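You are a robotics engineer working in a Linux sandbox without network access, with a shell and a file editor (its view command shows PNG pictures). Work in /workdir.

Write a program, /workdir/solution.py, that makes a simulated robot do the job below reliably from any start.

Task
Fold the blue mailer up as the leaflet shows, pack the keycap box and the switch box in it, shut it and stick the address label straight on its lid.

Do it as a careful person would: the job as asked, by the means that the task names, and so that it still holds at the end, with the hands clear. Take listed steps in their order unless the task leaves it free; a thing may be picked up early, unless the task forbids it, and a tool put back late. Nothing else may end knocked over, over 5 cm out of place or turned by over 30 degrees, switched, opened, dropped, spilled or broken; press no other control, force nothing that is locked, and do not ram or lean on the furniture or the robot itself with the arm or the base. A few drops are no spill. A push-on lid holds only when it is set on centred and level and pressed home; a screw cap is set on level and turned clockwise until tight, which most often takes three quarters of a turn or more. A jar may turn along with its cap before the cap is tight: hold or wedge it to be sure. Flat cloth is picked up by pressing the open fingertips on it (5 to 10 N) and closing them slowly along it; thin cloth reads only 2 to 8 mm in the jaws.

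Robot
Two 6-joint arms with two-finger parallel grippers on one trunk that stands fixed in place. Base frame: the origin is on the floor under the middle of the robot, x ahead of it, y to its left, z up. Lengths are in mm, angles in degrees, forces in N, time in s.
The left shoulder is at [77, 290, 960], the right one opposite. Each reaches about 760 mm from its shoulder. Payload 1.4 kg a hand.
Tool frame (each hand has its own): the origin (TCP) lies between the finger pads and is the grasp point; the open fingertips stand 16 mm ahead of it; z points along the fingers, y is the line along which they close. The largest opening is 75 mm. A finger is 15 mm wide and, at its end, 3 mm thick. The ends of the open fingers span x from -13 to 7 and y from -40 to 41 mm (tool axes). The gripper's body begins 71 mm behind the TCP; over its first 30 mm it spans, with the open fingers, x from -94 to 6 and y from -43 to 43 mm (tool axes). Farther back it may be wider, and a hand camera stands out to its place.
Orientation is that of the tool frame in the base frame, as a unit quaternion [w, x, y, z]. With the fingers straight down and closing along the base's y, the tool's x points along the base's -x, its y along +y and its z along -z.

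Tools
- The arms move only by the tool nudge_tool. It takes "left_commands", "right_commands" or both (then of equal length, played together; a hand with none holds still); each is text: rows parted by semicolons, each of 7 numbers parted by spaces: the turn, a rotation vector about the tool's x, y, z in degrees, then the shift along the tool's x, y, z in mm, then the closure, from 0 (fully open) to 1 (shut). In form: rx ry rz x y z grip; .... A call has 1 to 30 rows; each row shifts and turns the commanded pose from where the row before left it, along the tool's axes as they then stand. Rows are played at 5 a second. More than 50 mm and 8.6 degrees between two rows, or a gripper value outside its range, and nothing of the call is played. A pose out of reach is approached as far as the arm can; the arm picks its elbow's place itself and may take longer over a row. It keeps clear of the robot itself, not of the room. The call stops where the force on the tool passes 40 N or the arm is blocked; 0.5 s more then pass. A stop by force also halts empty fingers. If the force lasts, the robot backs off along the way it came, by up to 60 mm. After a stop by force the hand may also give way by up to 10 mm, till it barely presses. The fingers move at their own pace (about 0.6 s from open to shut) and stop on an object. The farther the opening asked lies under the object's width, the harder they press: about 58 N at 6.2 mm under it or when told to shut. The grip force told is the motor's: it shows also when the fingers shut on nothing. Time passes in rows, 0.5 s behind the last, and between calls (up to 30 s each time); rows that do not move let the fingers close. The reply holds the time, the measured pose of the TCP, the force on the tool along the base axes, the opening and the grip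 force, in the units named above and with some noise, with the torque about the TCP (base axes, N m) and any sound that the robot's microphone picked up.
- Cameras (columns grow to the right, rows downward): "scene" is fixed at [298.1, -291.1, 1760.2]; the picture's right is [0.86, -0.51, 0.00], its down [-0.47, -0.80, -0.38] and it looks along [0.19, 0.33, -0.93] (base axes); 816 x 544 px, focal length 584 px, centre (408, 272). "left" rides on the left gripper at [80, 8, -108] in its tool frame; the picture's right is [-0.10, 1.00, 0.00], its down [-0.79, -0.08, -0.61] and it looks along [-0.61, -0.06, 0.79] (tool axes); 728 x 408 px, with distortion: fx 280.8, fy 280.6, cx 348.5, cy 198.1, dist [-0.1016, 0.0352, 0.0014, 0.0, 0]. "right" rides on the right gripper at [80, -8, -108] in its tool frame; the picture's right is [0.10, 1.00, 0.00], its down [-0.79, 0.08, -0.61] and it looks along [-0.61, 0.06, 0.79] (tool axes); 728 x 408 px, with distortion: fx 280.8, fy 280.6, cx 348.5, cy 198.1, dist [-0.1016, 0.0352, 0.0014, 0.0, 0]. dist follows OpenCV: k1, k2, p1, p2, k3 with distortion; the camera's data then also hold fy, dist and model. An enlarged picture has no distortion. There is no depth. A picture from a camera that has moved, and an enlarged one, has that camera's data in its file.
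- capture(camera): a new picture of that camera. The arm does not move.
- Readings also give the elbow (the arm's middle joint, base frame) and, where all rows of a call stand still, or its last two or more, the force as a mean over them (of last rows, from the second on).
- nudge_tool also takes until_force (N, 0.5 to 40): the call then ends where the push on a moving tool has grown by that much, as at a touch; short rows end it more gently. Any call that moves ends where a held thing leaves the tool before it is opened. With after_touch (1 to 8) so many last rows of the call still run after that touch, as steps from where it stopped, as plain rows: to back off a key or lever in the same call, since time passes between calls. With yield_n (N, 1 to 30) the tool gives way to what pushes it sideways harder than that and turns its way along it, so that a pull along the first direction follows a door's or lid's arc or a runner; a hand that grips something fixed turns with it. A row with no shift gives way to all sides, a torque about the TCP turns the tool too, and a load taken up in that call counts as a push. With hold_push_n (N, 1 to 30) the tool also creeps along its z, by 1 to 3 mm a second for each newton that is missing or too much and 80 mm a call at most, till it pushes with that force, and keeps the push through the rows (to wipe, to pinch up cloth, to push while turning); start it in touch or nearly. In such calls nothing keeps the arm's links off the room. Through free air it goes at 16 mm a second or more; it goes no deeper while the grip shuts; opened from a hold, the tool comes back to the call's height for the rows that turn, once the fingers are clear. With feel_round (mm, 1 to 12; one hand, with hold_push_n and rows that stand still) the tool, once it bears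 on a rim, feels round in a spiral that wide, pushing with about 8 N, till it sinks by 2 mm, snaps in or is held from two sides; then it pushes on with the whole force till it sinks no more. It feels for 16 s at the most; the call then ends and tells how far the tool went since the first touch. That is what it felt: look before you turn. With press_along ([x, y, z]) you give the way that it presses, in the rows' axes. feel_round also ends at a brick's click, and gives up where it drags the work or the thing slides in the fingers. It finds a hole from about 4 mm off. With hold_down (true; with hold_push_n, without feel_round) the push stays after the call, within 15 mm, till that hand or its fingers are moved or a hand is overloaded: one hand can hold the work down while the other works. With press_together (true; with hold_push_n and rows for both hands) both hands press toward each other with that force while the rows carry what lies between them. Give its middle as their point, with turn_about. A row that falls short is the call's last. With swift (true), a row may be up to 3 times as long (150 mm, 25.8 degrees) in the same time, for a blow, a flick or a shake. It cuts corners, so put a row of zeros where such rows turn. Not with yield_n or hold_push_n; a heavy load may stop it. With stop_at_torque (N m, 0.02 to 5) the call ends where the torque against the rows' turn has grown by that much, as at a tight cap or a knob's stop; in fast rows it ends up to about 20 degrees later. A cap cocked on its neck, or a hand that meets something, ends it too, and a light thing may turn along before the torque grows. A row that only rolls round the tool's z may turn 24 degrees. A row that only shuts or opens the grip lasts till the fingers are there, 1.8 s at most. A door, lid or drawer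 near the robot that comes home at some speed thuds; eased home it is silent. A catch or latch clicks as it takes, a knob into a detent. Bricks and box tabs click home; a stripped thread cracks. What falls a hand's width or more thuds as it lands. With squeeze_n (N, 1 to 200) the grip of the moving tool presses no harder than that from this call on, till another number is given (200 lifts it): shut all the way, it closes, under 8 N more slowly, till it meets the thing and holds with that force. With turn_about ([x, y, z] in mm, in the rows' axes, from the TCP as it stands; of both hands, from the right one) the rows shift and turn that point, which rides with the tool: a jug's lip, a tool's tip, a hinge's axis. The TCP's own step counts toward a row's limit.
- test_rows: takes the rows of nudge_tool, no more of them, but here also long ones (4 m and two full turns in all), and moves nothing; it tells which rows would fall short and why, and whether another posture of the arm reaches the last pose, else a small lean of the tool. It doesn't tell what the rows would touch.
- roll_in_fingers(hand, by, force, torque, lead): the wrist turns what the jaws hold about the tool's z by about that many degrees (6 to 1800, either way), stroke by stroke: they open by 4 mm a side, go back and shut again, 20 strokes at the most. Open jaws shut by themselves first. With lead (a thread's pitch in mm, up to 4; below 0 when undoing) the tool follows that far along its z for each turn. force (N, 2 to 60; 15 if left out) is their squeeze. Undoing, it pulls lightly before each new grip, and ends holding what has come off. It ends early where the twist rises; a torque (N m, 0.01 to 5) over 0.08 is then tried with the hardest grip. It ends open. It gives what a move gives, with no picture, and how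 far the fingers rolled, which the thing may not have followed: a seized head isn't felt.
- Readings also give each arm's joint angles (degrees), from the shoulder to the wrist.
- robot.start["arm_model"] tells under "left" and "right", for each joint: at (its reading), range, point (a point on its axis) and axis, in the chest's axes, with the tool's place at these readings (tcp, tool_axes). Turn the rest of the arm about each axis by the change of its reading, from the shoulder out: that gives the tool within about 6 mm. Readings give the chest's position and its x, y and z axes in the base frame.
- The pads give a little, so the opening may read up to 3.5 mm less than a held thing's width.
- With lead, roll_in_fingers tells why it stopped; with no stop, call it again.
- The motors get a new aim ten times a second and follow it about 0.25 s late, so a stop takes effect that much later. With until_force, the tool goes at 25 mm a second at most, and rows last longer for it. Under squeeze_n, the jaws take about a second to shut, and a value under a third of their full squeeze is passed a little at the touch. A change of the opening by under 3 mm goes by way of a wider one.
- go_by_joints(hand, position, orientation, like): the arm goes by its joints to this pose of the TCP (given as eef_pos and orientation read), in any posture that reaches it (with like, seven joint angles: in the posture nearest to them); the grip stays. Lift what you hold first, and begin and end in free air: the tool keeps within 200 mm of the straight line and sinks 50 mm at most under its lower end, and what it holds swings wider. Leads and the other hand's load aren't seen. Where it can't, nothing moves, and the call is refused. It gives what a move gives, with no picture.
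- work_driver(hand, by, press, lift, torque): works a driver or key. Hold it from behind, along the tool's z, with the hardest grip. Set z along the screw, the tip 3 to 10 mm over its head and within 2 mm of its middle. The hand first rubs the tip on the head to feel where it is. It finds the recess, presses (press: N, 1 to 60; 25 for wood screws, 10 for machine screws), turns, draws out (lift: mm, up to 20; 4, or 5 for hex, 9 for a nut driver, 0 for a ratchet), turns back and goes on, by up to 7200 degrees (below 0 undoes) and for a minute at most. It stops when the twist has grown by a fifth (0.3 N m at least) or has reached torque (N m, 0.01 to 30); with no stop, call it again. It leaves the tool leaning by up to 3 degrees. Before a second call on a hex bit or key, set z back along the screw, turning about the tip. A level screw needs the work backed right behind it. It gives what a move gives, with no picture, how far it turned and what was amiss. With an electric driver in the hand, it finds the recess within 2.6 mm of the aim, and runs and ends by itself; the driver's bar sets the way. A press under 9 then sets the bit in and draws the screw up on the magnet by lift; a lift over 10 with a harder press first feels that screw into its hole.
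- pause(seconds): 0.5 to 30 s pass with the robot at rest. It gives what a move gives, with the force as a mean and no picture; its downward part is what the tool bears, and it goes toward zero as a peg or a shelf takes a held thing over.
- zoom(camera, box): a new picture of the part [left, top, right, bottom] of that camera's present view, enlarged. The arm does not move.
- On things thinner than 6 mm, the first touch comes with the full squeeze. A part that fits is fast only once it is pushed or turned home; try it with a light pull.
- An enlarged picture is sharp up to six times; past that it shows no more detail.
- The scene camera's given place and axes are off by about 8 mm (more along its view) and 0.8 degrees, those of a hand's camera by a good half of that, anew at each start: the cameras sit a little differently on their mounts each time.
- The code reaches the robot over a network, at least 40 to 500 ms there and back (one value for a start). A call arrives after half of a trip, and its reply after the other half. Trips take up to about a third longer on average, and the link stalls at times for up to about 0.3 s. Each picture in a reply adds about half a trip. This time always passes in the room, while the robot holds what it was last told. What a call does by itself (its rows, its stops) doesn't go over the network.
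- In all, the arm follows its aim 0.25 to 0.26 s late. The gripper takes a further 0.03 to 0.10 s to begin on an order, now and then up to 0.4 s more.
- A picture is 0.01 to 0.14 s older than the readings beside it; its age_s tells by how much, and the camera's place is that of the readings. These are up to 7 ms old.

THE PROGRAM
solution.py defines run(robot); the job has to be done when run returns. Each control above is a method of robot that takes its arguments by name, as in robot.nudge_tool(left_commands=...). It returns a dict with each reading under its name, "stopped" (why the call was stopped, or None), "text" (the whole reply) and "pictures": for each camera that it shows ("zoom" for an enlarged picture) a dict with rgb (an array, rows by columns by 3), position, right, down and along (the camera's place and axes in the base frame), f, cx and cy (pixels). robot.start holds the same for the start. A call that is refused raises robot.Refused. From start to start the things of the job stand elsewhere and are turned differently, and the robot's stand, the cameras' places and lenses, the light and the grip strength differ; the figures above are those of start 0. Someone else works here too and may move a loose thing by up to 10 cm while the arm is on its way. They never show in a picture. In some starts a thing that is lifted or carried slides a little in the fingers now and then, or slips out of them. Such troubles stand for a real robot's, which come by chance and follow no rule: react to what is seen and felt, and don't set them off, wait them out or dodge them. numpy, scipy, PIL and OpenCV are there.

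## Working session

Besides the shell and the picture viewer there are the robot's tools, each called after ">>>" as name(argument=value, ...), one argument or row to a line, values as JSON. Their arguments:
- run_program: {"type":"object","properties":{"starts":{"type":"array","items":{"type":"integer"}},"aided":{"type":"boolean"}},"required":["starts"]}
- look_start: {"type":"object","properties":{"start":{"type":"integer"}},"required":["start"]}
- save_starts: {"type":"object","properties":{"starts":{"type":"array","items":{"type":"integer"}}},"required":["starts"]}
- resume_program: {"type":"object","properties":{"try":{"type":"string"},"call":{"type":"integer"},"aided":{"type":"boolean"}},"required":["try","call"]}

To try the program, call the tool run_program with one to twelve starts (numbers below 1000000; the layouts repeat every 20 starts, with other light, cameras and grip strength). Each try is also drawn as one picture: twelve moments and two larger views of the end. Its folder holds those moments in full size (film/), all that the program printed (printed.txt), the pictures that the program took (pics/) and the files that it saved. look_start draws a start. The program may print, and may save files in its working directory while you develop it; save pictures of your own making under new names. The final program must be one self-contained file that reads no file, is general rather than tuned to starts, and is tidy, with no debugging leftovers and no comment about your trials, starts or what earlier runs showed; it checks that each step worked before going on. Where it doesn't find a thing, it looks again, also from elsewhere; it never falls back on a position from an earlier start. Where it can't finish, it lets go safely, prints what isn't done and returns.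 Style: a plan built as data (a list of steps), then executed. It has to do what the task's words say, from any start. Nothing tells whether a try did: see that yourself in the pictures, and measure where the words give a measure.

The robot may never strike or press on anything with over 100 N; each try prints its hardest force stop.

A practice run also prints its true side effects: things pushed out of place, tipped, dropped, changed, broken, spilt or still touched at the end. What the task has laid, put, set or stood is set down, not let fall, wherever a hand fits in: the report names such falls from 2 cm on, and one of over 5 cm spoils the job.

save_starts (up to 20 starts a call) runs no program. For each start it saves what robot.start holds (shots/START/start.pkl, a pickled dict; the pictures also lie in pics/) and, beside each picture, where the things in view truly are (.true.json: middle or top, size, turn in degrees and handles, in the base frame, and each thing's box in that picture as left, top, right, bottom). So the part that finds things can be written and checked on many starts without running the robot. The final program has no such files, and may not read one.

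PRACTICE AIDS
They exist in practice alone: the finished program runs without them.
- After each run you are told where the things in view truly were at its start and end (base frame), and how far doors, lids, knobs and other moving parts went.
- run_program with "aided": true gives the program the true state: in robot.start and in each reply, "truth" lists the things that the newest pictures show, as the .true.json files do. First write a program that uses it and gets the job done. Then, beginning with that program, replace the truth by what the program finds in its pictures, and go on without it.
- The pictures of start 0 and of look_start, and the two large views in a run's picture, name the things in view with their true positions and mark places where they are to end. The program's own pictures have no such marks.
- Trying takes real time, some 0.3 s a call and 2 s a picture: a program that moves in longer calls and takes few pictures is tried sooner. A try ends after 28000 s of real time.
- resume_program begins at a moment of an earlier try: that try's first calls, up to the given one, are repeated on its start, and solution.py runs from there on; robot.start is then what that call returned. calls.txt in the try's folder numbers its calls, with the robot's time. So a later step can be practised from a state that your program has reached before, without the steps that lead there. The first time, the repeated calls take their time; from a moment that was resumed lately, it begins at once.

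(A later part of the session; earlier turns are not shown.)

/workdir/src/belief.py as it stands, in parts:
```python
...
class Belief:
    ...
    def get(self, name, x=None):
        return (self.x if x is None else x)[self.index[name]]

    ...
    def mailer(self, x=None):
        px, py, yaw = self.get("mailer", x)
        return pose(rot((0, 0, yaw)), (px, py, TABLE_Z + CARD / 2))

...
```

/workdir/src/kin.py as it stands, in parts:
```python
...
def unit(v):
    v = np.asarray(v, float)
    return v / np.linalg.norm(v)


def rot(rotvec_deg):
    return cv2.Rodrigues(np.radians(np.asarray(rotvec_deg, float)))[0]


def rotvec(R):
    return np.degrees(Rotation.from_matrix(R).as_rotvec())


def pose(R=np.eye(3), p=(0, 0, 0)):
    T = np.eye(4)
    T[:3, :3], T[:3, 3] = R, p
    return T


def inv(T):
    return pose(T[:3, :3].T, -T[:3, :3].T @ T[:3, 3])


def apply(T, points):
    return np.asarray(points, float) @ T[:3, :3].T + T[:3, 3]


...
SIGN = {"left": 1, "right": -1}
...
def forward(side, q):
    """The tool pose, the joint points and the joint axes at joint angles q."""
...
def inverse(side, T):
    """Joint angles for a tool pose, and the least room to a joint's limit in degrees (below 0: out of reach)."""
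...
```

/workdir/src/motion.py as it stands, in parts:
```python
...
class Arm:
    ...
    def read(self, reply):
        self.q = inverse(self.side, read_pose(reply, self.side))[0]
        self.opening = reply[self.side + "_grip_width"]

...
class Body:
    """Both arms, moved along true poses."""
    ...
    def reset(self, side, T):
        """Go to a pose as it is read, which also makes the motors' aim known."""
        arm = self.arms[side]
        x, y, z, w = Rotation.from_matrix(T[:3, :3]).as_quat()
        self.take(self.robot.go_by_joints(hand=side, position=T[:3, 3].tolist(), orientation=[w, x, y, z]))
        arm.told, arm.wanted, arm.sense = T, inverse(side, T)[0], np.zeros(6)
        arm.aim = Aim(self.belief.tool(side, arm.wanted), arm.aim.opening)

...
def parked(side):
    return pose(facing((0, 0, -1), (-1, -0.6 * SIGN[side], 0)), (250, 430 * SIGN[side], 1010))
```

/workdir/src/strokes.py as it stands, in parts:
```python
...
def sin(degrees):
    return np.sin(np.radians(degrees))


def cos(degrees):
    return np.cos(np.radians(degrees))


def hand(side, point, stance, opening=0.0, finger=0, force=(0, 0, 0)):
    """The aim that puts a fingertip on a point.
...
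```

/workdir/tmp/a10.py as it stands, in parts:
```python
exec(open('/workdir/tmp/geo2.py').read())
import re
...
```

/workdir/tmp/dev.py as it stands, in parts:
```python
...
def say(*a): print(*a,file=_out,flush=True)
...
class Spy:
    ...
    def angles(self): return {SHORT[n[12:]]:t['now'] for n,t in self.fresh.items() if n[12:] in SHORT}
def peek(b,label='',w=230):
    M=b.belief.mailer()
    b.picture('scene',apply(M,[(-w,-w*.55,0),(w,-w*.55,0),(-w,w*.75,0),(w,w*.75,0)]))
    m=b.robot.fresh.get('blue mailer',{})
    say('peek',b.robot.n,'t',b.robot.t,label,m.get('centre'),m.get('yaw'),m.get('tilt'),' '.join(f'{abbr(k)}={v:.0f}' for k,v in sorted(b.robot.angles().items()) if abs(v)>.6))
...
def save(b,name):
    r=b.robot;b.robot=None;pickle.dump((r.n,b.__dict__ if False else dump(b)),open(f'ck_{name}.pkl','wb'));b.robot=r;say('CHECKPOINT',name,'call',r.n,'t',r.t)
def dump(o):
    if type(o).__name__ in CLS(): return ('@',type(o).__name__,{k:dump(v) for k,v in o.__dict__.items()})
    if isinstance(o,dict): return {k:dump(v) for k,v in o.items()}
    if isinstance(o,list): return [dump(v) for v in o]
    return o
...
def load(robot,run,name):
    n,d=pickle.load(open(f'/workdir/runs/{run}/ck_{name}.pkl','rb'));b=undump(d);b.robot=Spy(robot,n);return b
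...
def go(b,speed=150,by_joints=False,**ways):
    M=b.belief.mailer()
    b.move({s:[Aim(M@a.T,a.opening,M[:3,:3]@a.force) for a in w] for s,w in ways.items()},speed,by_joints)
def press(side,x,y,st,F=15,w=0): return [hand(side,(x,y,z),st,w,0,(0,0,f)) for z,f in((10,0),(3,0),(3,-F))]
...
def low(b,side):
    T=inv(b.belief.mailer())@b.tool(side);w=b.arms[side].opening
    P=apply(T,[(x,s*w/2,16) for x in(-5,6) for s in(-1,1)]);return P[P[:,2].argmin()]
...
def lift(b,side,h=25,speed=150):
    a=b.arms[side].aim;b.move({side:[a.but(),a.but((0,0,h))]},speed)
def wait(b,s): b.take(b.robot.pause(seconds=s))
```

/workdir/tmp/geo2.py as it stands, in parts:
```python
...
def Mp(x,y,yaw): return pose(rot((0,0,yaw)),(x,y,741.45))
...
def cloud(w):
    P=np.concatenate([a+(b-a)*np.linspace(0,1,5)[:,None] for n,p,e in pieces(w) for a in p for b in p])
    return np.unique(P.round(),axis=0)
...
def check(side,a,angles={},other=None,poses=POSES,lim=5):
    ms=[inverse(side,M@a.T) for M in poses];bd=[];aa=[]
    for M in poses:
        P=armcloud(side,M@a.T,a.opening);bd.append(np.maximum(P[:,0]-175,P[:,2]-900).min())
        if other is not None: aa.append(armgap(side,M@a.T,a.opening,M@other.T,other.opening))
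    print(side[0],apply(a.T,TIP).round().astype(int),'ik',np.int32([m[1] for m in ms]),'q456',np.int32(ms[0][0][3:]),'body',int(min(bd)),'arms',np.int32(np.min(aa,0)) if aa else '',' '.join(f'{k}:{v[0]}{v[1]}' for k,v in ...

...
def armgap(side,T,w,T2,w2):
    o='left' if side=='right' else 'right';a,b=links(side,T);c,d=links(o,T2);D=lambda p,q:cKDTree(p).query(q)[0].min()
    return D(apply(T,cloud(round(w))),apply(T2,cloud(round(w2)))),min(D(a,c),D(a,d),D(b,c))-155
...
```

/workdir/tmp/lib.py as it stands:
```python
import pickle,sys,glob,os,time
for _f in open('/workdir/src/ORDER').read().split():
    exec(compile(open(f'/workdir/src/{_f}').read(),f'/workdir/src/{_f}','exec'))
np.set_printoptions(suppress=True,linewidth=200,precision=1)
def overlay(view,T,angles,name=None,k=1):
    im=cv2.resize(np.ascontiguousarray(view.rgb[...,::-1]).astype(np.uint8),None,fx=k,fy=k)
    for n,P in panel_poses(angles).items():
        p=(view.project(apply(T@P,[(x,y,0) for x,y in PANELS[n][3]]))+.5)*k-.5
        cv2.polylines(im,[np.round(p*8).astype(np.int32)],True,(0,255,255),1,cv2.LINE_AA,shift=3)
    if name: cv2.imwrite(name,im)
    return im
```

```bash
cd /workdir && cat > tmp/e16.py <<'E'

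def edge(al,be,r=56.6): return np.array([50.5-101*cos(al)-r*cos(al+be),101*sin(al)+r*sin(al+be)])
def run(robot):
    b=load(robot,'026_start10','h');B=b.belief;M=B.mailer()
    y0=edge(0,0)[0];Q=4
    F=lambda y,z,d=0,p=0,t=5,w=54,ln=0,x=62:hand(L,(x,y,z),(90,-t,ln),w,-1,(0,p,-d))
    go(b,250,left=[F(y0-7,30),F(y0-7,12)])
    go(b,40,left=[F(y0-7,1),F(y0-7,-2,1.5),F(y0,-2,1.5,1.5),F(y0+1,-2,1.5,3.5)]);p=low(b,L);dy=p[1]-1.4-y0
    way=[F(y0+dy,-2,1.5,Q),F(y0+dy,0,0,Q)]
    for al in(6,12,16,20):
        y,z=edge(al,.37*al);way.append(F(y+dy,z-1.5,Q*sin(1.2*al)-min(al/18,.8),Q*cos(1.2*al)))
    go(b,40,left=way);say(p,y+dy,z,low(b,L));peek(b,w=180)
    go(b,80,left=[F(y-5,z),F(y-25,z+5)]);go(b,250,left=[F(y-25,z+5,x=150)]);peek(b,w=180)
    F=lambda y,z,d=0,p=0,t=4,w=70,ln=0,x=60:hand(R,(x,y,z),(90,-t,ln),w,-1,(0,p,-d))
    lift(b,R);go(b,250,right=[F(0,50,x=100),F(y0-10,50,t=12,ln=10,x=100)])
    hs=(90,0,20);go(b,250,left=[hand(L,(100,0,60),hs),hand(L,(55,92,20),hs)]);go(b,80,left=press(L,55,92,hs,12));save(b,'s2')
    go(b,100,right=[F(y0-10,3,t=16,ln=10)]);go(b,60,right=[F(y0+2,3,0,2,t=16,ln=10),F(y0+4,20,0,2,t=16,ln=10)])
    for al,t,ln,w,r in[(25,20,20,60,54),(45,25,25,50,50),(70,35,25,30,42),(90,40,25,20,42)]:
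        y,z=edge(al,.3*al,r);go(b,80,right=[F(y,z-8*(al<50),-.7*cos(al),.7*sin(al)+(al<50),t,w,ln,60)]);say(y,z,low(b,R));peek(b,al,w=180)
    wait(b,5)
    y,z=edge(40,10,60);go(b,100,right=[F(y,z,0,0,30,20,25,60),F(y-20,z,0,0,10,20,25,100)]);peek(b,w=180);save(b,'s3')
E
./mk tmp/e16.py
```

```text
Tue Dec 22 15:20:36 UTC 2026
```

>>> resume_program(
  try="026_start10",
  call=72,
  aided=true,
)

```text
start 10: the program ran to its end; ended at 166 s after 24 calls; force stops 0; side effects: post box back is still touched; picture: runs/030_start10/film.png
truly, at the start (base frame, mm): blue mailer middle [302.0, 50.0, 741.0], turned -88.0 degrees; keycap box middle [575.0, 260.0, 748.0], turned -105.0 degrees; blue mailer inside top [306.0, 50.0, 743.0], turned -88.0 degrees; switch box middle [386.0, -183.0, 748.0], turned -41.0 degrees; address label middle [466.0, -133.0, 815.0], turned -86.0 degrees; blue mailer left back ear middle [377.0, 151.0, 741.0], turned to 0.0 degrees (shut 90.0, open 0.0); blue mailer left wall top middle [298.0, 191.0, 741.0], turned to -0.0 degrees (shut 90.0, open 0.0); blue mailer left outer wall middle [299.0, 159.0, 741.0], turned to -0.0 degrees (shut 90.0, open 0.0); blue mailer left inner wall middle [297.0, 222.0, 741.0], turned to -0.0 degrees (shut 90.0, open 0.0); blue mailer right inner wall middle [307.0, -121.0, 741.0], turned to -0.0 degrees (shut 90.0, open 0.0); blue mailer right wall top middle [306.0, -90.0, 741.0], turned to -0.0 degrees (shut 90.0, open 0.0); label feeder middle [509.0, -130.0, 777.0], turned -86.0 degrees; blue mailer left lid wing middle [456.0, 145.0, 741.0], turned to 0.0 degrees (shut 90.0, open 0.0); blue mailer right outer wall middle [305.0, -59.0, 741.0], turned to -0.0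 degrees (shut 90.0, open 0.0); blue mailer right back ear middle [383.0, -46.0, 741.0], turned to 0.0 degrees (shut 90.0, open 0.0); blue mailer left front ear middle [222.0, 147.0, 741.0], turned to -0.0 degrees (shut 90.0, open 0.0)
truly, at the end (base frame, mm): blue mailer middle [351.0, 59.0, 742.0], turned -93.0 degrees; keycap box middle [575.0, 260.0, 748.0], turned -105.0 degrees; blue mailer inside top [355.0, 59.0, 743.0], turned -93.0 degrees; switch box middle [386.0, -183.0, 748.0], turned -41.0 degrees; address label middle [466.0, -133.0, 815.0], turned -86.0 degrees; blue mailer left back ear middle [434.0, 153.0, 742.0], turned to 0.3 degrees (shut 90.0, open 0.0); blue mailer back wall middle [430.0, 54.0, 741.0], turned to 0.1 degrees (shut 90.0, open 0.0); blue mailer left lid wing middle [512.0, 139.0, 742.0], turned to 0.2 degrees (shut 90.0, open 0.0); blue mailer lid middle [507.0, 50.0, 742.0], turned to 0.2 degrees (shut 90.0, open 0.0); blue mailer left outer wall middle [357.0, 168.0, 742.0], turned to 0.3 degrees (shut 90.0, open 0.0); blue mailer left wall top middle [359.0, 200.0, 742.0], turned to -0.0 degrees (shut 90.0, open 0.0); blue mailer right front ear middle [267.0, -35.0, 742.0], turned to 0.4 degrees (shut 90.0, open 0.0); blue mailer left inner wall middle [361.0, 231.0, 742.0], turned to -0.0 degrees (shut 90.0, open 0.0); blue mailer right outer wall middle [344.0, -50.0, 742.0], turned to 0.3 degrees (shut 90.0, open 0.0); blue mailer right wall top middle [342.0, -82.0, 742.0], turned to -0.1 degrees (shut 90.0, open 0.0); blue mailer tuck flap middle [580.0, 45.0, 742.0], turned to 0.0 degrees (shut 90.0, open 0.0)
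truly, parts that move: blue mailer left back ear turns from 90 (shut) to 0 (open) degrees: 0 at the start, 0 to 0.3 on the way, 0.3 at the end; blue mailer left wall top turns from 90 (shut) to 0 (open) degrees: -0 at the start, -0 to -0 on the way, -0 at the end; blue mailer left outer wall turns from 90 (shut) to 0 (open) degrees: -0 at the start, -0 to 0.3 on the way, 0.3 at the end; blue mailer left inner wall turns from 90 (shut) to 0 (open) degrees: -0 at the start, -0 to -0 on the way, -0 at the end; blue mailer right inner wall turns from 90 (shut) to 0 (open) degrees: -0 at the start, -0 to -0 on the way, -0 at the end; blue mailer right wall top turns from 90 (shut) to 0 (open) degrees: -0 at the start, -0.1 to -0 on the way, -0.1 at the end; blue mailer left lid wing turns from 90 (shut) to 0 (open) degrees: 0 at the start, 0 to 0.2 on the way, 0.2 at the end; blue mailer right outer wall turns from 90 (shut) to 0 (open) degrees: -0 at the start, -0 to 0.4 on the way, 0.3 at the end
```

```bash
cd /workdir && ./last 6 3 500
```

```text
runs/030_start10
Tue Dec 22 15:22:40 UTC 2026
[ -58.3 -103.4   -2.2] -92.30966188060579 60.591342294658546 [-59.1 -84.7  56.3]
peek 76 t 129.9  [351.0, 59.0, 742.0] -93.0 0 
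peek 79 t 133.2  [351.0, 59.0, 742.0] -93.0 0 
CHECKPOINT s2 call 83 t 142.7
-86.58022456459747 71.69862328653913 [ 62.1 -78.5  64.4]
peek 87 t 148.3 25 [351.0, 59.0, 742.0] -93.0 0 
-47.04271313563875 114.0497931175459 [ 62.  -36.8 109.1]
peek 89 t 151.1 45 [351.0, 59.0, 742.0] -93.0 0 
16.688966594473353 136.90255789594517 [ 64.5  21.9 138.4]
peek 91 t 153.3 70 [351.0, 59.0, 742.0] -93.0 0 
69.56760098906095 138.42227401591146 [ 65.5  73.7 138.6]
peek 93 t 155.2 90 [351.0, 59.0, 742.0] -93.0 0 
peek 96 t 164.9  [351.0, 59.0, 742.0] -93.0 0 
CHECKPOINT s3 call 96 t 164.9
```

View /workdir/tmp/a.png

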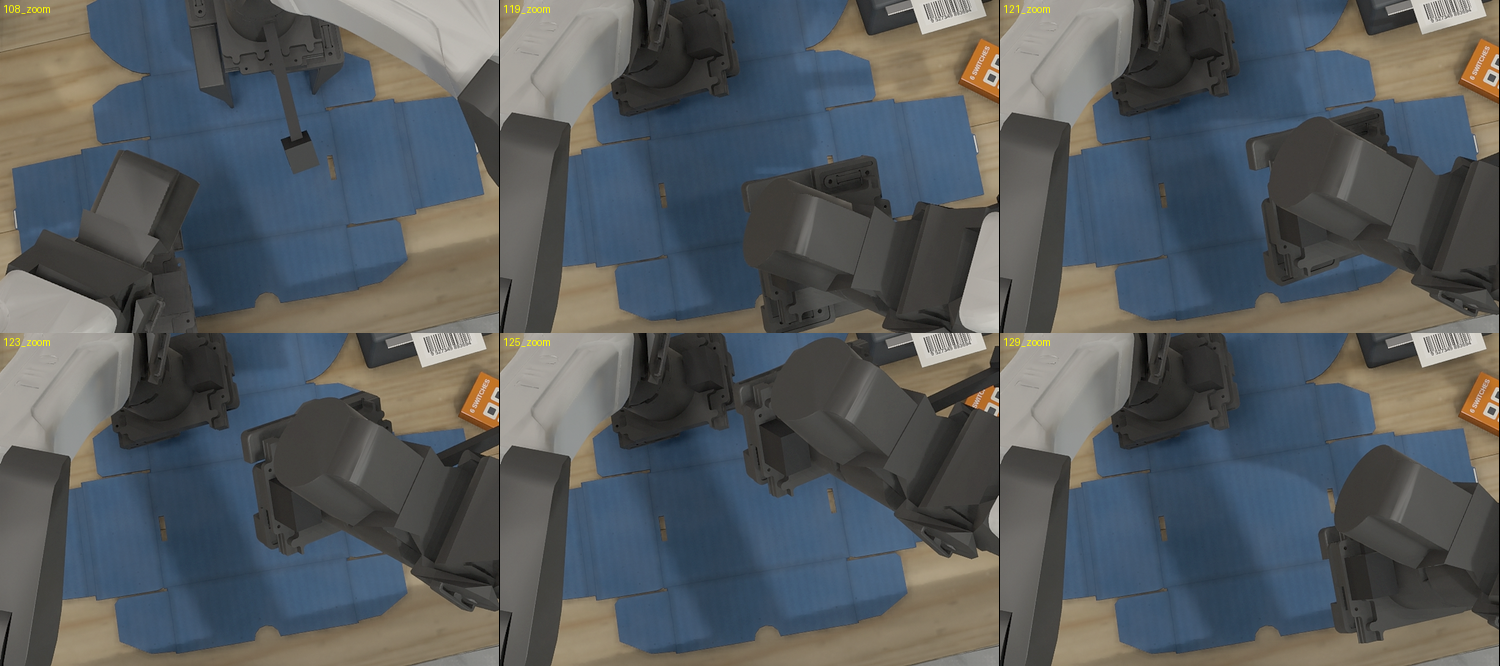

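```bash
cd /workdir && cat > tmp/a9.py <<'E'
exec(open('/workdir/tmp/geo2.py').read())
def edge(al,be,r=56.6): return np.array([50.5-101*cos(al)-r*cos(al+be),101*sin(al)+r*sin(al+be)])
y,z=edge(20,7)
P=[Mp(351,59,-93)]
check(L,hand(L,(62,y,z-1.4),(90,-5,0),54,-1),other=hand(R,(34,75,1.5),(0,0,0),70),poses=P)
P=[Mp(351,59,-93),Mp(330,110,-90),Mp(380,0,-90),Mp(350,60,-115),Mp(350,60,-65)]
for hx,ln in[(50,20),(55,28)]:
  H=hand(L,(hx,105,1.5),(90,0,ln),70);check(L,H,poses=P)
  for x in(35,55):
    for M in P: print(np.int32(armgap(R,M@hand(R,(x,y,z-1.4),(90,-5,0),54,-1).T,54,M@H.T,70)),end='')
    print()
E
python3 tmp/a9.py
python3 - <<'E'
s=open('/workdir/tmp/e16.py').read()
a=s.index("    F=lambda y,z,d=0,p=0,t=4");b=s.index("    go(b,100,right=[F(y0-10,3")
s=s[:a]+"    save(b,'s2')\n    if b.robot.angles().get('back',9)<1: return\n"+s[b:]
s=s.replace("x=62:hand(L","x=45:hand(R").replace("left=","right=").replace("low(b,L)","low(b,R)").replace("go(b,250,right=[F(y-25,z+5,x=150)]);","")
s=s.replace("    go(b,250,right=[F(y0-7,30),F(y0-7,12)])","    lift(b,R);go(b,250,right=[F(0,40,x=80),F(y0-7,30),F(y0-7,12)])\n    hs=(90,0,22);go(b,250,left=[hand(L,(130,0,60),hs,70),hand(L,(50,105,20),hs,70)]);go(b,80,left=press(L,50,105,hs,14,70));save(b,'h')")
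open('/workdir/tmp/e16.py','w').write(s)
E
./mk tmp/e16.py
```

```text
l [-62 -68  61] ik [50] q456 [ 34  93 -46] body 50 arms [ 6 19] 
l [-50 105   2] ik [49 46 45 31 64] q456 [ 36  71 -68] body 136 arms  back:-1.7f-1d10 lid:-1.5f1d10 table:1.1f-1d10
[ 75 -24][ 75 -25][75 -7][ 75 -79][75 27]
[75 -6][75 -8][75  9][ 75 -60][75 40]
l [-55 105   2] ik [47 42 53 27 56] q456 [ 32  63 -70] body 128 arms  back:-1.9f-1d10 lid:-2.1f1d10 table:0.4f-1d10
[73 -5][73 -8][73 11][ 73 -61][73 43]
[73 12][73  9][73 29][ 73 -42][73 57]
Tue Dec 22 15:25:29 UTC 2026
```

>>> resume_program(
  try="026_start10",
  call=72,
  aided=true,
)

```text
start 10: the program crashed; ended at 129 s after 3 calls; force stops 0; side effects: none; picture: runs/031_start10/film.png
truly, at the start (base frame, mm): blue mailer middle [302.0, 50.0, 741.0], turned -88.0 degrees; keycap box middle [575.0, 260.0, 748.0], turned -105.0 degrees; blue mailer inside top [306.0, 50.0, 743.0], turned -88.0 degrees; switch box middle [386.0, -183.0, 748.0], turned -41.0 degrees; address label middle [466.0, -133.0, 815.0], turned -86.0 degrees; blue mailer left back ear middle [377.0, 151.0, 741.0], turned to 0.0 degrees (shut 90.0, open 0.0); blue mailer left wall top middle [298.0, 191.0, 741.0], turned to -0.0 degrees (shut 90.0, open 0.0); blue mailer left outer wall middle [299.0, 159.0, 741.0], turned to -0.0 degrees (shut 90.0, open 0.0); blue mailer left inner wall middle [297.0, 222.0, 741.0], turned to -0.0 degrees (shut 90.0, open 0.0); blue mailer right inner wall middle [307.0, -121.0, 741.0], turned to -0.0 degrees (shut 90.0, open 0.0); blue mailer right wall top middle [306.0, -90.0, 741.0], turned to -0.0 degrees (shut 90.0, open 0.0); label feeder middle [509.0, -130.0, 777.0], turned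 -86.0 degrees; blue mailer left lid wing middle [456.0, 145.0, 741.0], turned to 0.0 degrees (shut 90.0, open 0.0); blue mailer right outer wall middle [305.0, -59.0, 741.0], turned to -0.0 degrees (shut 90.0, open 0.0); blue mailer right back ear middle [383.0, -46.0, 741.0], turned to 0.0 degrees (shut 90.0, open 0.0); blue mailer left front ear middle [222.0, 147.0, 741.0], turned to -0.0 degrees (shut 90.0, open 0.0)
truly, at the end (base frame, mm): blue mailer middle [350.0, 59.0, 741.0], turned -93.0 degrees; keycap box middle [575.0, 260.0, 748.0], turned -105.0 degrees; blue mailer inside top [354.0, 59.0, 743.0], turned -93.0 degrees; switch box middle [386.0, -183.0, 748.0], turned -41.0 degrees; address label middle [466.0, -133.0, 815.0], turned -86.0 degrees; blue mailer front wall middle [272.0, 63.0, 742.0], turned to 0.2 degrees (shut 90.0, open 0.0); blue mailer right front ear middle [267.0, -36.0, 742.0], turned to 0.4 degrees (shut 90.0, open 0.0); blue mailer left wall top middle [358.0, 199.0, 742.0], turned to -0.0 degrees (shut 90.0, open 0.0); blue mailer left outer wall middle [356.0, 168.0, 742.0], turned to 0.1 degrees (shut 90.0, open 0.0); blue mailer left inner wall middle [360.0, 230.0, 742.0], turned to -0.0 degrees (shut 90.0, open 0.0); blue mailer left front ear middle [278.0, 162.0, 742.0], turned to 0.2 degrees (shut 90.0, open 0.0); blue mailer right outer wall middle [344.0, -50.0, 742.0], turned to 0.3 degrees (shut 90.0, open 0.0); blue mailer left back ear middle [433.0, 153.0, 742.0], turned to 0.3 degrees (shut 90.0, open 0.0); blue mailer right wall top middle [342.0, -82.0, 742.0], turned to -0.1 degrees (shut 90.0, open 0.0); blue mailer right inner wall middle [341.0, -113.0, 742.0], turned to -0.0 degrees (shut 90.0,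 open 0.0); blue mailer right back ear middle [422.0, -44.0, 742.0], turned to 0.1 degrees (shut 90.0, open 0.0)
truly, parts that move: blue mailer left back ear turns from 90 (shut) to 0 (open) degrees: 0 at the start, 0 to 0.3 on the way, 0.3 at the end; blue mailer left wall top turns from 90 (shut) to 0 (open) degrees: -0 at the start, -0 to -0 on the way, -0 at the end; blue mailer left outer wall turns from 90 (shut) to 0 (open) degrees: -0 at the start, -0 to 0.1 on the way, 0.1 at the end; blue mailer left inner wall turns from 90 (shut) to 0 (open) degrees: -0 at the start, -0 to -0 on the way, -0 at the end; blue mailer right inner wall turns from 90 (shut) to 0 (open) degrees: -0 at the start, -0 to -0 on the way, -0 at the end; blue mailer right wall top turns from 90 (shut) to 0 (open) degrees: -0 at the start, -0.1 to -0 on the way, -0.1 at the end; blue mailer left lid wing turns from 90 (shut) to 0 (open) degrees: 0 at the start, 0 to 0 on the way, 0 at the end; blue mailer right outer wall turns from 90 (shut) to 0 (open) degrees: -0 at the start, -0 to 0.3 on the way, 0.3 at the end
Traceback (most recent call last):
  File "solution.py", line 780, in run
    hs=(90,0,22);go(b,250,left=[hand(L,(130,0,60),hs,70),hand(L,(50,105,20),hs,70)]);go(b,80,left=press(L,50,105,hs,14,70));save(b,'h')
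                 ~~^^^^^^^^^^^^^^^^^^^^^^^^^^^^^^^^^^^^^^^^^^^^^^^^^^^^^^^^^^^^^^^^^
  File "solution.py", line 745, in go
    b.move({s:[Aim(M@a.T,a.opening,M[:3,:3]@a.force) for a in w] for s,w in ways.items()},speed,by_joints)
    ~~~~~~^^^^^^^^^^^^^^^^^^^^^^^^^^^^^^^^^^^^^^^^^^^^^^^^^^^^^^^^^^^^^^^^^^^^^^^^^^^^^^^^^^^^^^^^^^^^^^^^
  File "solution.py", line 596, in move
    self.play({side: self.steps(side, aims, speed, by_joints) for side, aims in ways.items()}, **options)
    ~~~~~~~~~^^^^^^^^^^^^^^^^^^^^^^^^^^^^^^^^^^^^^^^^^^^^^^^^^^^^^^^^^^^^^^^^^^^^^^^^^^^^^^^^^^^^^^^^^^^^
  File "solution.py", line 592, in play
    raise Trouble(f"the arm was stopped ({reply['stopped'] or 'out of reach'})")
<run_path>.Trouble: the arm was stopped (stopped in row 9 (left hand): the arm was blocked (arm near the other arm); the commanded pose is now the measured one)
```

```bash
cd /workdir && ./last 6 3 500
```

```text
runs/031_start10
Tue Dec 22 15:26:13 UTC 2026
   ! 75 nudge_tool ['left hand out of reach, approached as far as the arm can: row 8 (row 8: the arm would meet the other arm; short by 9.0 mm and 11.0 degrees)', 'stopped in row 9 (left hand): the arm was blocked (arm n
```

```bash
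cd /workdir && cat > tmp/e17.py <<'E'

def run(robot):
    b=Body(robot);rng=np.random.default_rng(2);out=[]
    for s in SIGN: b.reset(s,parked(s))
    M=pose(rot((0,0,-90)),(350,30,741))
    def probe(Ts,kind):
        last=b.arms[R].told;rows=[]
        for T in Ts:
            D=inv(last)@T;last=T;rows.append(' '.join(f'{v:.3f}' for v in[*rotvec(D[:3,:3]),*D[:3,3],0]))
        try: out.append((kind,Ts,b.arms[L].told,b.arms[L].q,robot.test_rows(right_commands='; '.join(rows))['text']))
        except robot.Refused: pass
    ok=lambda Ts:min(inverse(R,T)[1] for T in Ts[::7])>6
    n=0
    while n<90:
        st=(rng.uniform(-40,130),rng.uniform(-55,55),rng.uniform(-10,50));p=np.array([rng.uniform(-120,250),0,rng.uniform(0,140)])
        Ts=[M@hand(R,p+(0,k,0),st).T for k in np.linspace(60,-150,30)]
        if ok(Ts): probe(Ts,'body');n+=1
    for p,st in[((50,90,40),(90,0,20)),((34,60,40),(0,0,0)),((50,-60,60),(90,-5,0)),((40,0,40),(40,20,15)),((30,40,150),(90,-15,20)),((60,-10,60),(0,45,10))]:
        b.reset(L,M@hand(L,p,st).T);n=0
        while n<45:
            st=(rng.uniform(-20,110),rng.uniform(-40,30),rng.uniform(-5,35));a=rng.uniform(-90,60);d=np.array([cos(a),sin(a),0])
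            c=np.array([-p[0],p[1],rng.uniform(0,170)])
            Ts=[M@hand(R,c+d*k+(max(0,k-180)*.7,0,0),st).T for k in np.linspace(230,50,30)]
            if ok(Ts): probe(Ts,'arm');n+=1
    pickle.dump(out,open('tr.pkl','wb'))
E
./mk tmp/e17.py
```

```text
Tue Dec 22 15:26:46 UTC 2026
```

>>> run_program(
  starts=[10],
)

```text
start 10: the program ran to its end; ended at 143 s after 368 calls; force stops 0; side effects: none; picture: runs/032_start10/film.png
truly, at the start (base frame, mm): blue mailer middle [302.0, 50.0, 741.0], turned -88.0 degrees; keycap box middle [575.0, 260.0, 748.0], turned -105.0 degrees; blue mailer inside top [306.0, 50.0, 743.0], turned -88.0 degrees; switch box middle [386.0, -183.0, 748.0], turned -41.0 degrees; address label middle [466.0, -133.0, 815.0], turned -86.0 degrees; blue mailer left back ear middle [377.0, 151.0, 741.0], turned to 0.0 degrees (shut 90.0, open 0.0); blue mailer left wall top middle [298.0, 191.0, 741.0], turned to -0.0 degrees (shut 90.0, open 0.0); blue mailer left outer wall middle [299.0, 159.0, 741.0], turned to -0.0 degrees (shut 90.0, open 0.0); blue mailer left inner wall middle [297.0, 222.0, 741.0], turned to -0.0 degrees (shut 90.0, open 0.0); blue mailer right inner wall middle [307.0, -121.0, 741.0], turned to -0.0 degrees (shut 90.0, open 0.0); blue mailer right wall top middle [306.0, -90.0, 741.0], turned to -0.0 degrees (shut 90.0, open 0.0); label feeder middle [509.0, -130.0, 777.0], turned -86.0 degrees; blue mailer left lid wing middle [456.0, 145.0, 741.0], turned to 0.0 degrees (shut 90.0, open 0.0); blue mailer right outer wall middle [305.0, -59.0, 741.0], turned to -0.0 degrees (shut 90.0, open 0.0); blue mailer right back ear middle [383.0, -46.0, 741.0], turned to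 0.0 degrees (shut 90.0, open 0.0); blue mailer left front ear middle [222.0, 147.0, 741.0], turned to -0.0 degrees (shut 90.0, open 0.0)
truly, at the end (base frame, mm): blue mailer middle [302.0, 50.0, 741.0], turned -88.0 degrees; keycap box middle [575.0, 260.0, 748.0], turned -105.0 degrees; blue mailer inside top [306.0, 50.0, 743.0], turned -88.0 degrees; switch box middle [386.0, -183.0, 748.0], turned -41.0 degrees; address label middle [466.0, -133.0, 815.0], turned -86.0 degrees; blue mailer left back ear middle [377.0, 151.0, 741.0], turned to 0.0 degrees (shut 90.0, open 0.0); blue mailer back wall middle [381.0, 53.0, 741.0], turned to -0.0 degrees (shut 90.0, open 0.0); blue mailer left outer wall middle [299.0, 159.0, 741.0], turned to -0.0 degrees (shut 90.0, open 0.0); blue mailer left wall top middle [298.0, 191.0, 741.0], turned to -0.0 degrees (shut 90.0, open 0.0); blue mailer left lid wing middle [456.0, 145.0, 741.0], turned to 0.0 degrees (shut 90.0, open 0.0); blue mailer left front ear middle [222.0, 147.0, 741.0], turned to -0.0 degrees (shut 90.0, open 0.0); blue mailer front wall middle [224.0, 48.0, 741.0], turned to 0.0 degrees (shut 90.0, open 0.0); blue mailer lid middle [459.0, 55.0, 741.0], turned to -0.0 degrees (shut 90.0, open 0.0); blue mailer left inner wall middle [297.0, 222.0, 741.0], turned to -0.0 degrees (shut 90.0, open 0.0); blue mailer right back ear middle [383.0, -46.0, 741.0], turned to 0.0 degrees (shut 90.0, open 0.0); blue mailer right outer wall middle [305.0, -59.0, 741.0], turned to -0.0 degrees (shut 90.0, open 0.0)
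truly, parts that move: blue mailer left back ear turns from 90 (shut) to 0 (open) degrees: 0 at the start, 0 to 0 on the way, 0 at the end; blue mailer left wall top turns from 90 (shut) to 0 (open) degrees: -0 at the start, -0 to -0 on the way, -0 at the end; blue mailer left outer wall turns from 90 (shut) to 0 (open) degrees: -0 at the start, -0 to -0 on the way, -0 at the end; blue mailer left inner wall turns from 90 (shut) to 0 (open) degrees: -0 at the start, -0 to -0 on the way, -0 at the end; blue mailer right inner wall turns from 90 (shut) to 0 (open) degrees: -0 at the start, -0 to -0 on the way, -0 at the end; blue mailer right wall top turns from 90 (shut) to 0 (open) degrees: -0 at the start, -0 to -0 on the way, -0 at the end; blue mailer left lid wing turns from 90 (shut) to 0 (open) degrees: 0 at the start, 0 to 0 on the way, 0 at the end; blue mailer right outer wall turns from 90 (shut) to 0 (open) degrees: -0 at the start, -0 to -0 on the way, -0 at the end
```

```bash
cd /workdir && cat > tmp/a11.py <<'E'
exec(open('/workdir/tmp/geo2.py').read())
import re,collections
D=pickle.load(open('runs/032_start10/tr.pkl','rb'))
rec=[]
for kind,Ts,told,qL,t in D:
    m=re.search(r'\(row (\d+): ([^;]*);',t)
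    rec.append((kind,Ts,told,qL,int(m[1])-1 if m else None,m[2] if m else 'free'))
print(collections.Counter((r[0],r[5],r[4]==0) for r in rec))
def frames(side,q):
    T,at,ax=forward(side,q);s=SIGN[side]
    f=unit(at[3]-at[2]);up=np.cross(f,ax[2])
    return T,at,ax,f,up
def balls(side,fr,p,w=75):
    T,at,ax,f,up=fr;o=ax[4]*SIGN[side];l=unit(at[4]-at[3])
    B=[(at[3]-f*d+up*p[0]*d/200,p[1]) for d in(40,70,100,130,160,190,220)]
    B+=[(at[3]+ax[3]*s*p[2],p[3]) for s in(-1,1)]+[(at[4]+o*p[4],p[5]),(at[3]+l*p[6]+o*p[7],p[8]),(at[4],p[9])]
    B+=[(apply(T,(-44,0,z)),p[10]) for z in(-140,-115)]
    return np.array([b[0] for b in B]),np.array([b[1] for b in B])
G=cloud(75)[::3]
A=[(frames(L,r[3]),[frames(R,inverse(R,r[1][i])[0]) for i in(r[4]-1,r[4])]) for r in rec if 'other arm' in r[5] and r[4]]
pre=[[cKDTree(apply(a[0],G)).query(apply(b[0],G))[0].min() for b in bs] for a,bs in A]
def gap(a,b,p,gg):
    c,r=balls(L,a,p);d,s=balls(R,b,p);from scipy.spatial.distance import cdist
    return [(cdist(c,d)-r[:,None]-s).min(),(cdist(c,apply(b[0],G))-r[:,None]).min()-p[11],(cdist(d,apply(a[0],G))-s[:,None]).min()-p[11],gg-2*p[11]]
p0=np.array([40,35,15,38,65,42,35,40,42,38,34,2.])
res=lambda p:np.r_[[np.mean([min(gap(a,b,p,g)) for b,g in zip(bs,gs)]) for (a,bs),gs in zip(A,pre)],(p-p0)*.3]
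print(np.percentile(res(p0)[:-12],[0,5,25,50,75,95,100]))
p=least_squares(res,p0,loss='soft_l1',f_scale=4,diff_step=.02,max_nfev=12).x
print(p,np.percentile(res(p)[:-12],[0,5,25,50,75,95,100]))
r=res(p)
for i in np.argsort(r[:-12])[-6:]: print(np.round(gap(A[i][0],A[i][1][1],p,pre[i][1])))
o=[]
for r in rec:
    if 'body' in r[5] and r[4]:
        fr=frames(R,inverse(R,r[1][r[4]])[0]);P=apply(fr[0],G);c,rr=balls(R,fr,p);c=c[7:]-np.outer(rr[7:],(1,0,0))
        P=np.r_[P,c];P2=P[P[:,2]<930];o.append(np.r_[P2[P2[:,0].argmin()],P[P[:,0].argmin()]])
o=np.array(o).round().astype(int);print(' '.join(str(v) for v in o[o[:,0].argsort()].tolist()))
E
python3 tmp/a11.py
```

```text
Counter({('arm', 'the arm would meet the other arm', False): 152, ('body', "the arm would meet the robot's body", False): 61, ('arm', "the arm would meet the robot's body", True): 57, ('arm', 'free', False): 56, ('body', 'free', False): 29, ('arm', 'the arm would meet the other arm', True): 3, ('arm', "the arm would meet the robot's body", False): 2})
[-32.2 -20.2 -15.1  -9.1  -2.9   2.7  28.8]
[28.4 32.4  0.2 54.  61.2 35.4 13.4 36.3 32.4 19.6  6.6  1.8] [-10.3  -7.4  -2.5  -0.2   2.9  10.   27.4]
[ 81.   7. 132.  49.]
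[46. 95. 10. 15.]
[ 11.  15. 118.  42.]
[ 57.   9. 103.  40.]
[11. 24. 60. 23.]
[ 25.  51. 151.  67.]
[2, -8, 930, -17, -36, 951] [41, -207, 925, 19, -296, 1075] [67, -153, 869, 67, -153, 869] [91, -47, 874, 91, -47, 874] [91, -89, 927, -18, -36, 965] [92, -221, 875, 92, -221, 875] [93, -259, 893, 93, -259, 893] [95, -293, 900, 56, -295, 1083] [107, 24, 886, 87, 3, 965] [108, 4, 905, 98, -109, 1057] [112, 32, 909, 40, -79, 1070] [114, 18, 913, 76, -61, 970] [117, -152, 868, 93, -47, 1020] [122, -158, 914, 122, -158, 914] [122, -179, 927, 106, -51, 1054] [126, -53, 926, 62, -17, 1046] [127, 13, 912, 90, -56, 972] [138, -59, 909, 114, -87, 984] [142, -51, 902, 142, -51, 902] [142, -74, 888, 142, -74, 888] [143, -47, 920, 113, -88, 997] [144, -40, 891, 144, -40, 891] [146, 148, 918, 146, 148, 918] [147, -86, 869, 147, -86, 869] [147, -105, 921, 68, -163, 1028] [147, -6, 876, 147, -6, 876] [148, 2, 890, 148, 2, 890] [149, -185, 875, 149, -185, 875] [150, 74, 885, 150, 74, 885] [150, -31, 865, 150, -31, 865] [151, -204, 871, 123, -159, 1062] [152, -57, 778, 152, -57, 778] [152, -141, 845, 148, -117, 1029] [152, -138, 864, 152, -138, 864] [152, 12, 897, 115, -49, 954] [152, 50, 873, 116, 29, 1072] [153, -130, 917, 153, -130, 917] [154, -94, 864, 154, -94, 864] [156, -233, 847, 156, -233, 847] [157, -88, 888, 141, -210, 1009] [157, -1, 926, 106, 128, 1052] [157, -42, 913, 81, -151, 1023] [157, 60, 854, 112, -5, 1050] [158, 79, 833, 153, 142, 1012] [158, -85, 843, 145, -25, 1016] [158, 116, 862, 158, 116, 862] [159, -31, 905, 127, -70, 976] [159, 115, 864, 159, 115, 864] [160, -42, 917, 87, -113, 1017] [160, -14, 866, 160, -14, 866] [160, -133, 824, 160, -133, 824] [160, -67, 848, 160, -67, 848] [161, 29, 820, 160, -103, 936] [161, 136, 796, 161, 136, 796] [162, 85, 828, 162, 85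, 828] [162, 121, 816, 139, 34, 998] [163, 55, 826, 151, -64, 970] [163, 43, 824, 130, -63, 995] [164, -294, 832, 164, -294, 832] [164, 51, 827, 164, 51, 827] [164, -76, 836, 164, -76, 836] [165, 6, 831, 165, 6, 831] [166, 50, 857, 166, 50, 857]
```

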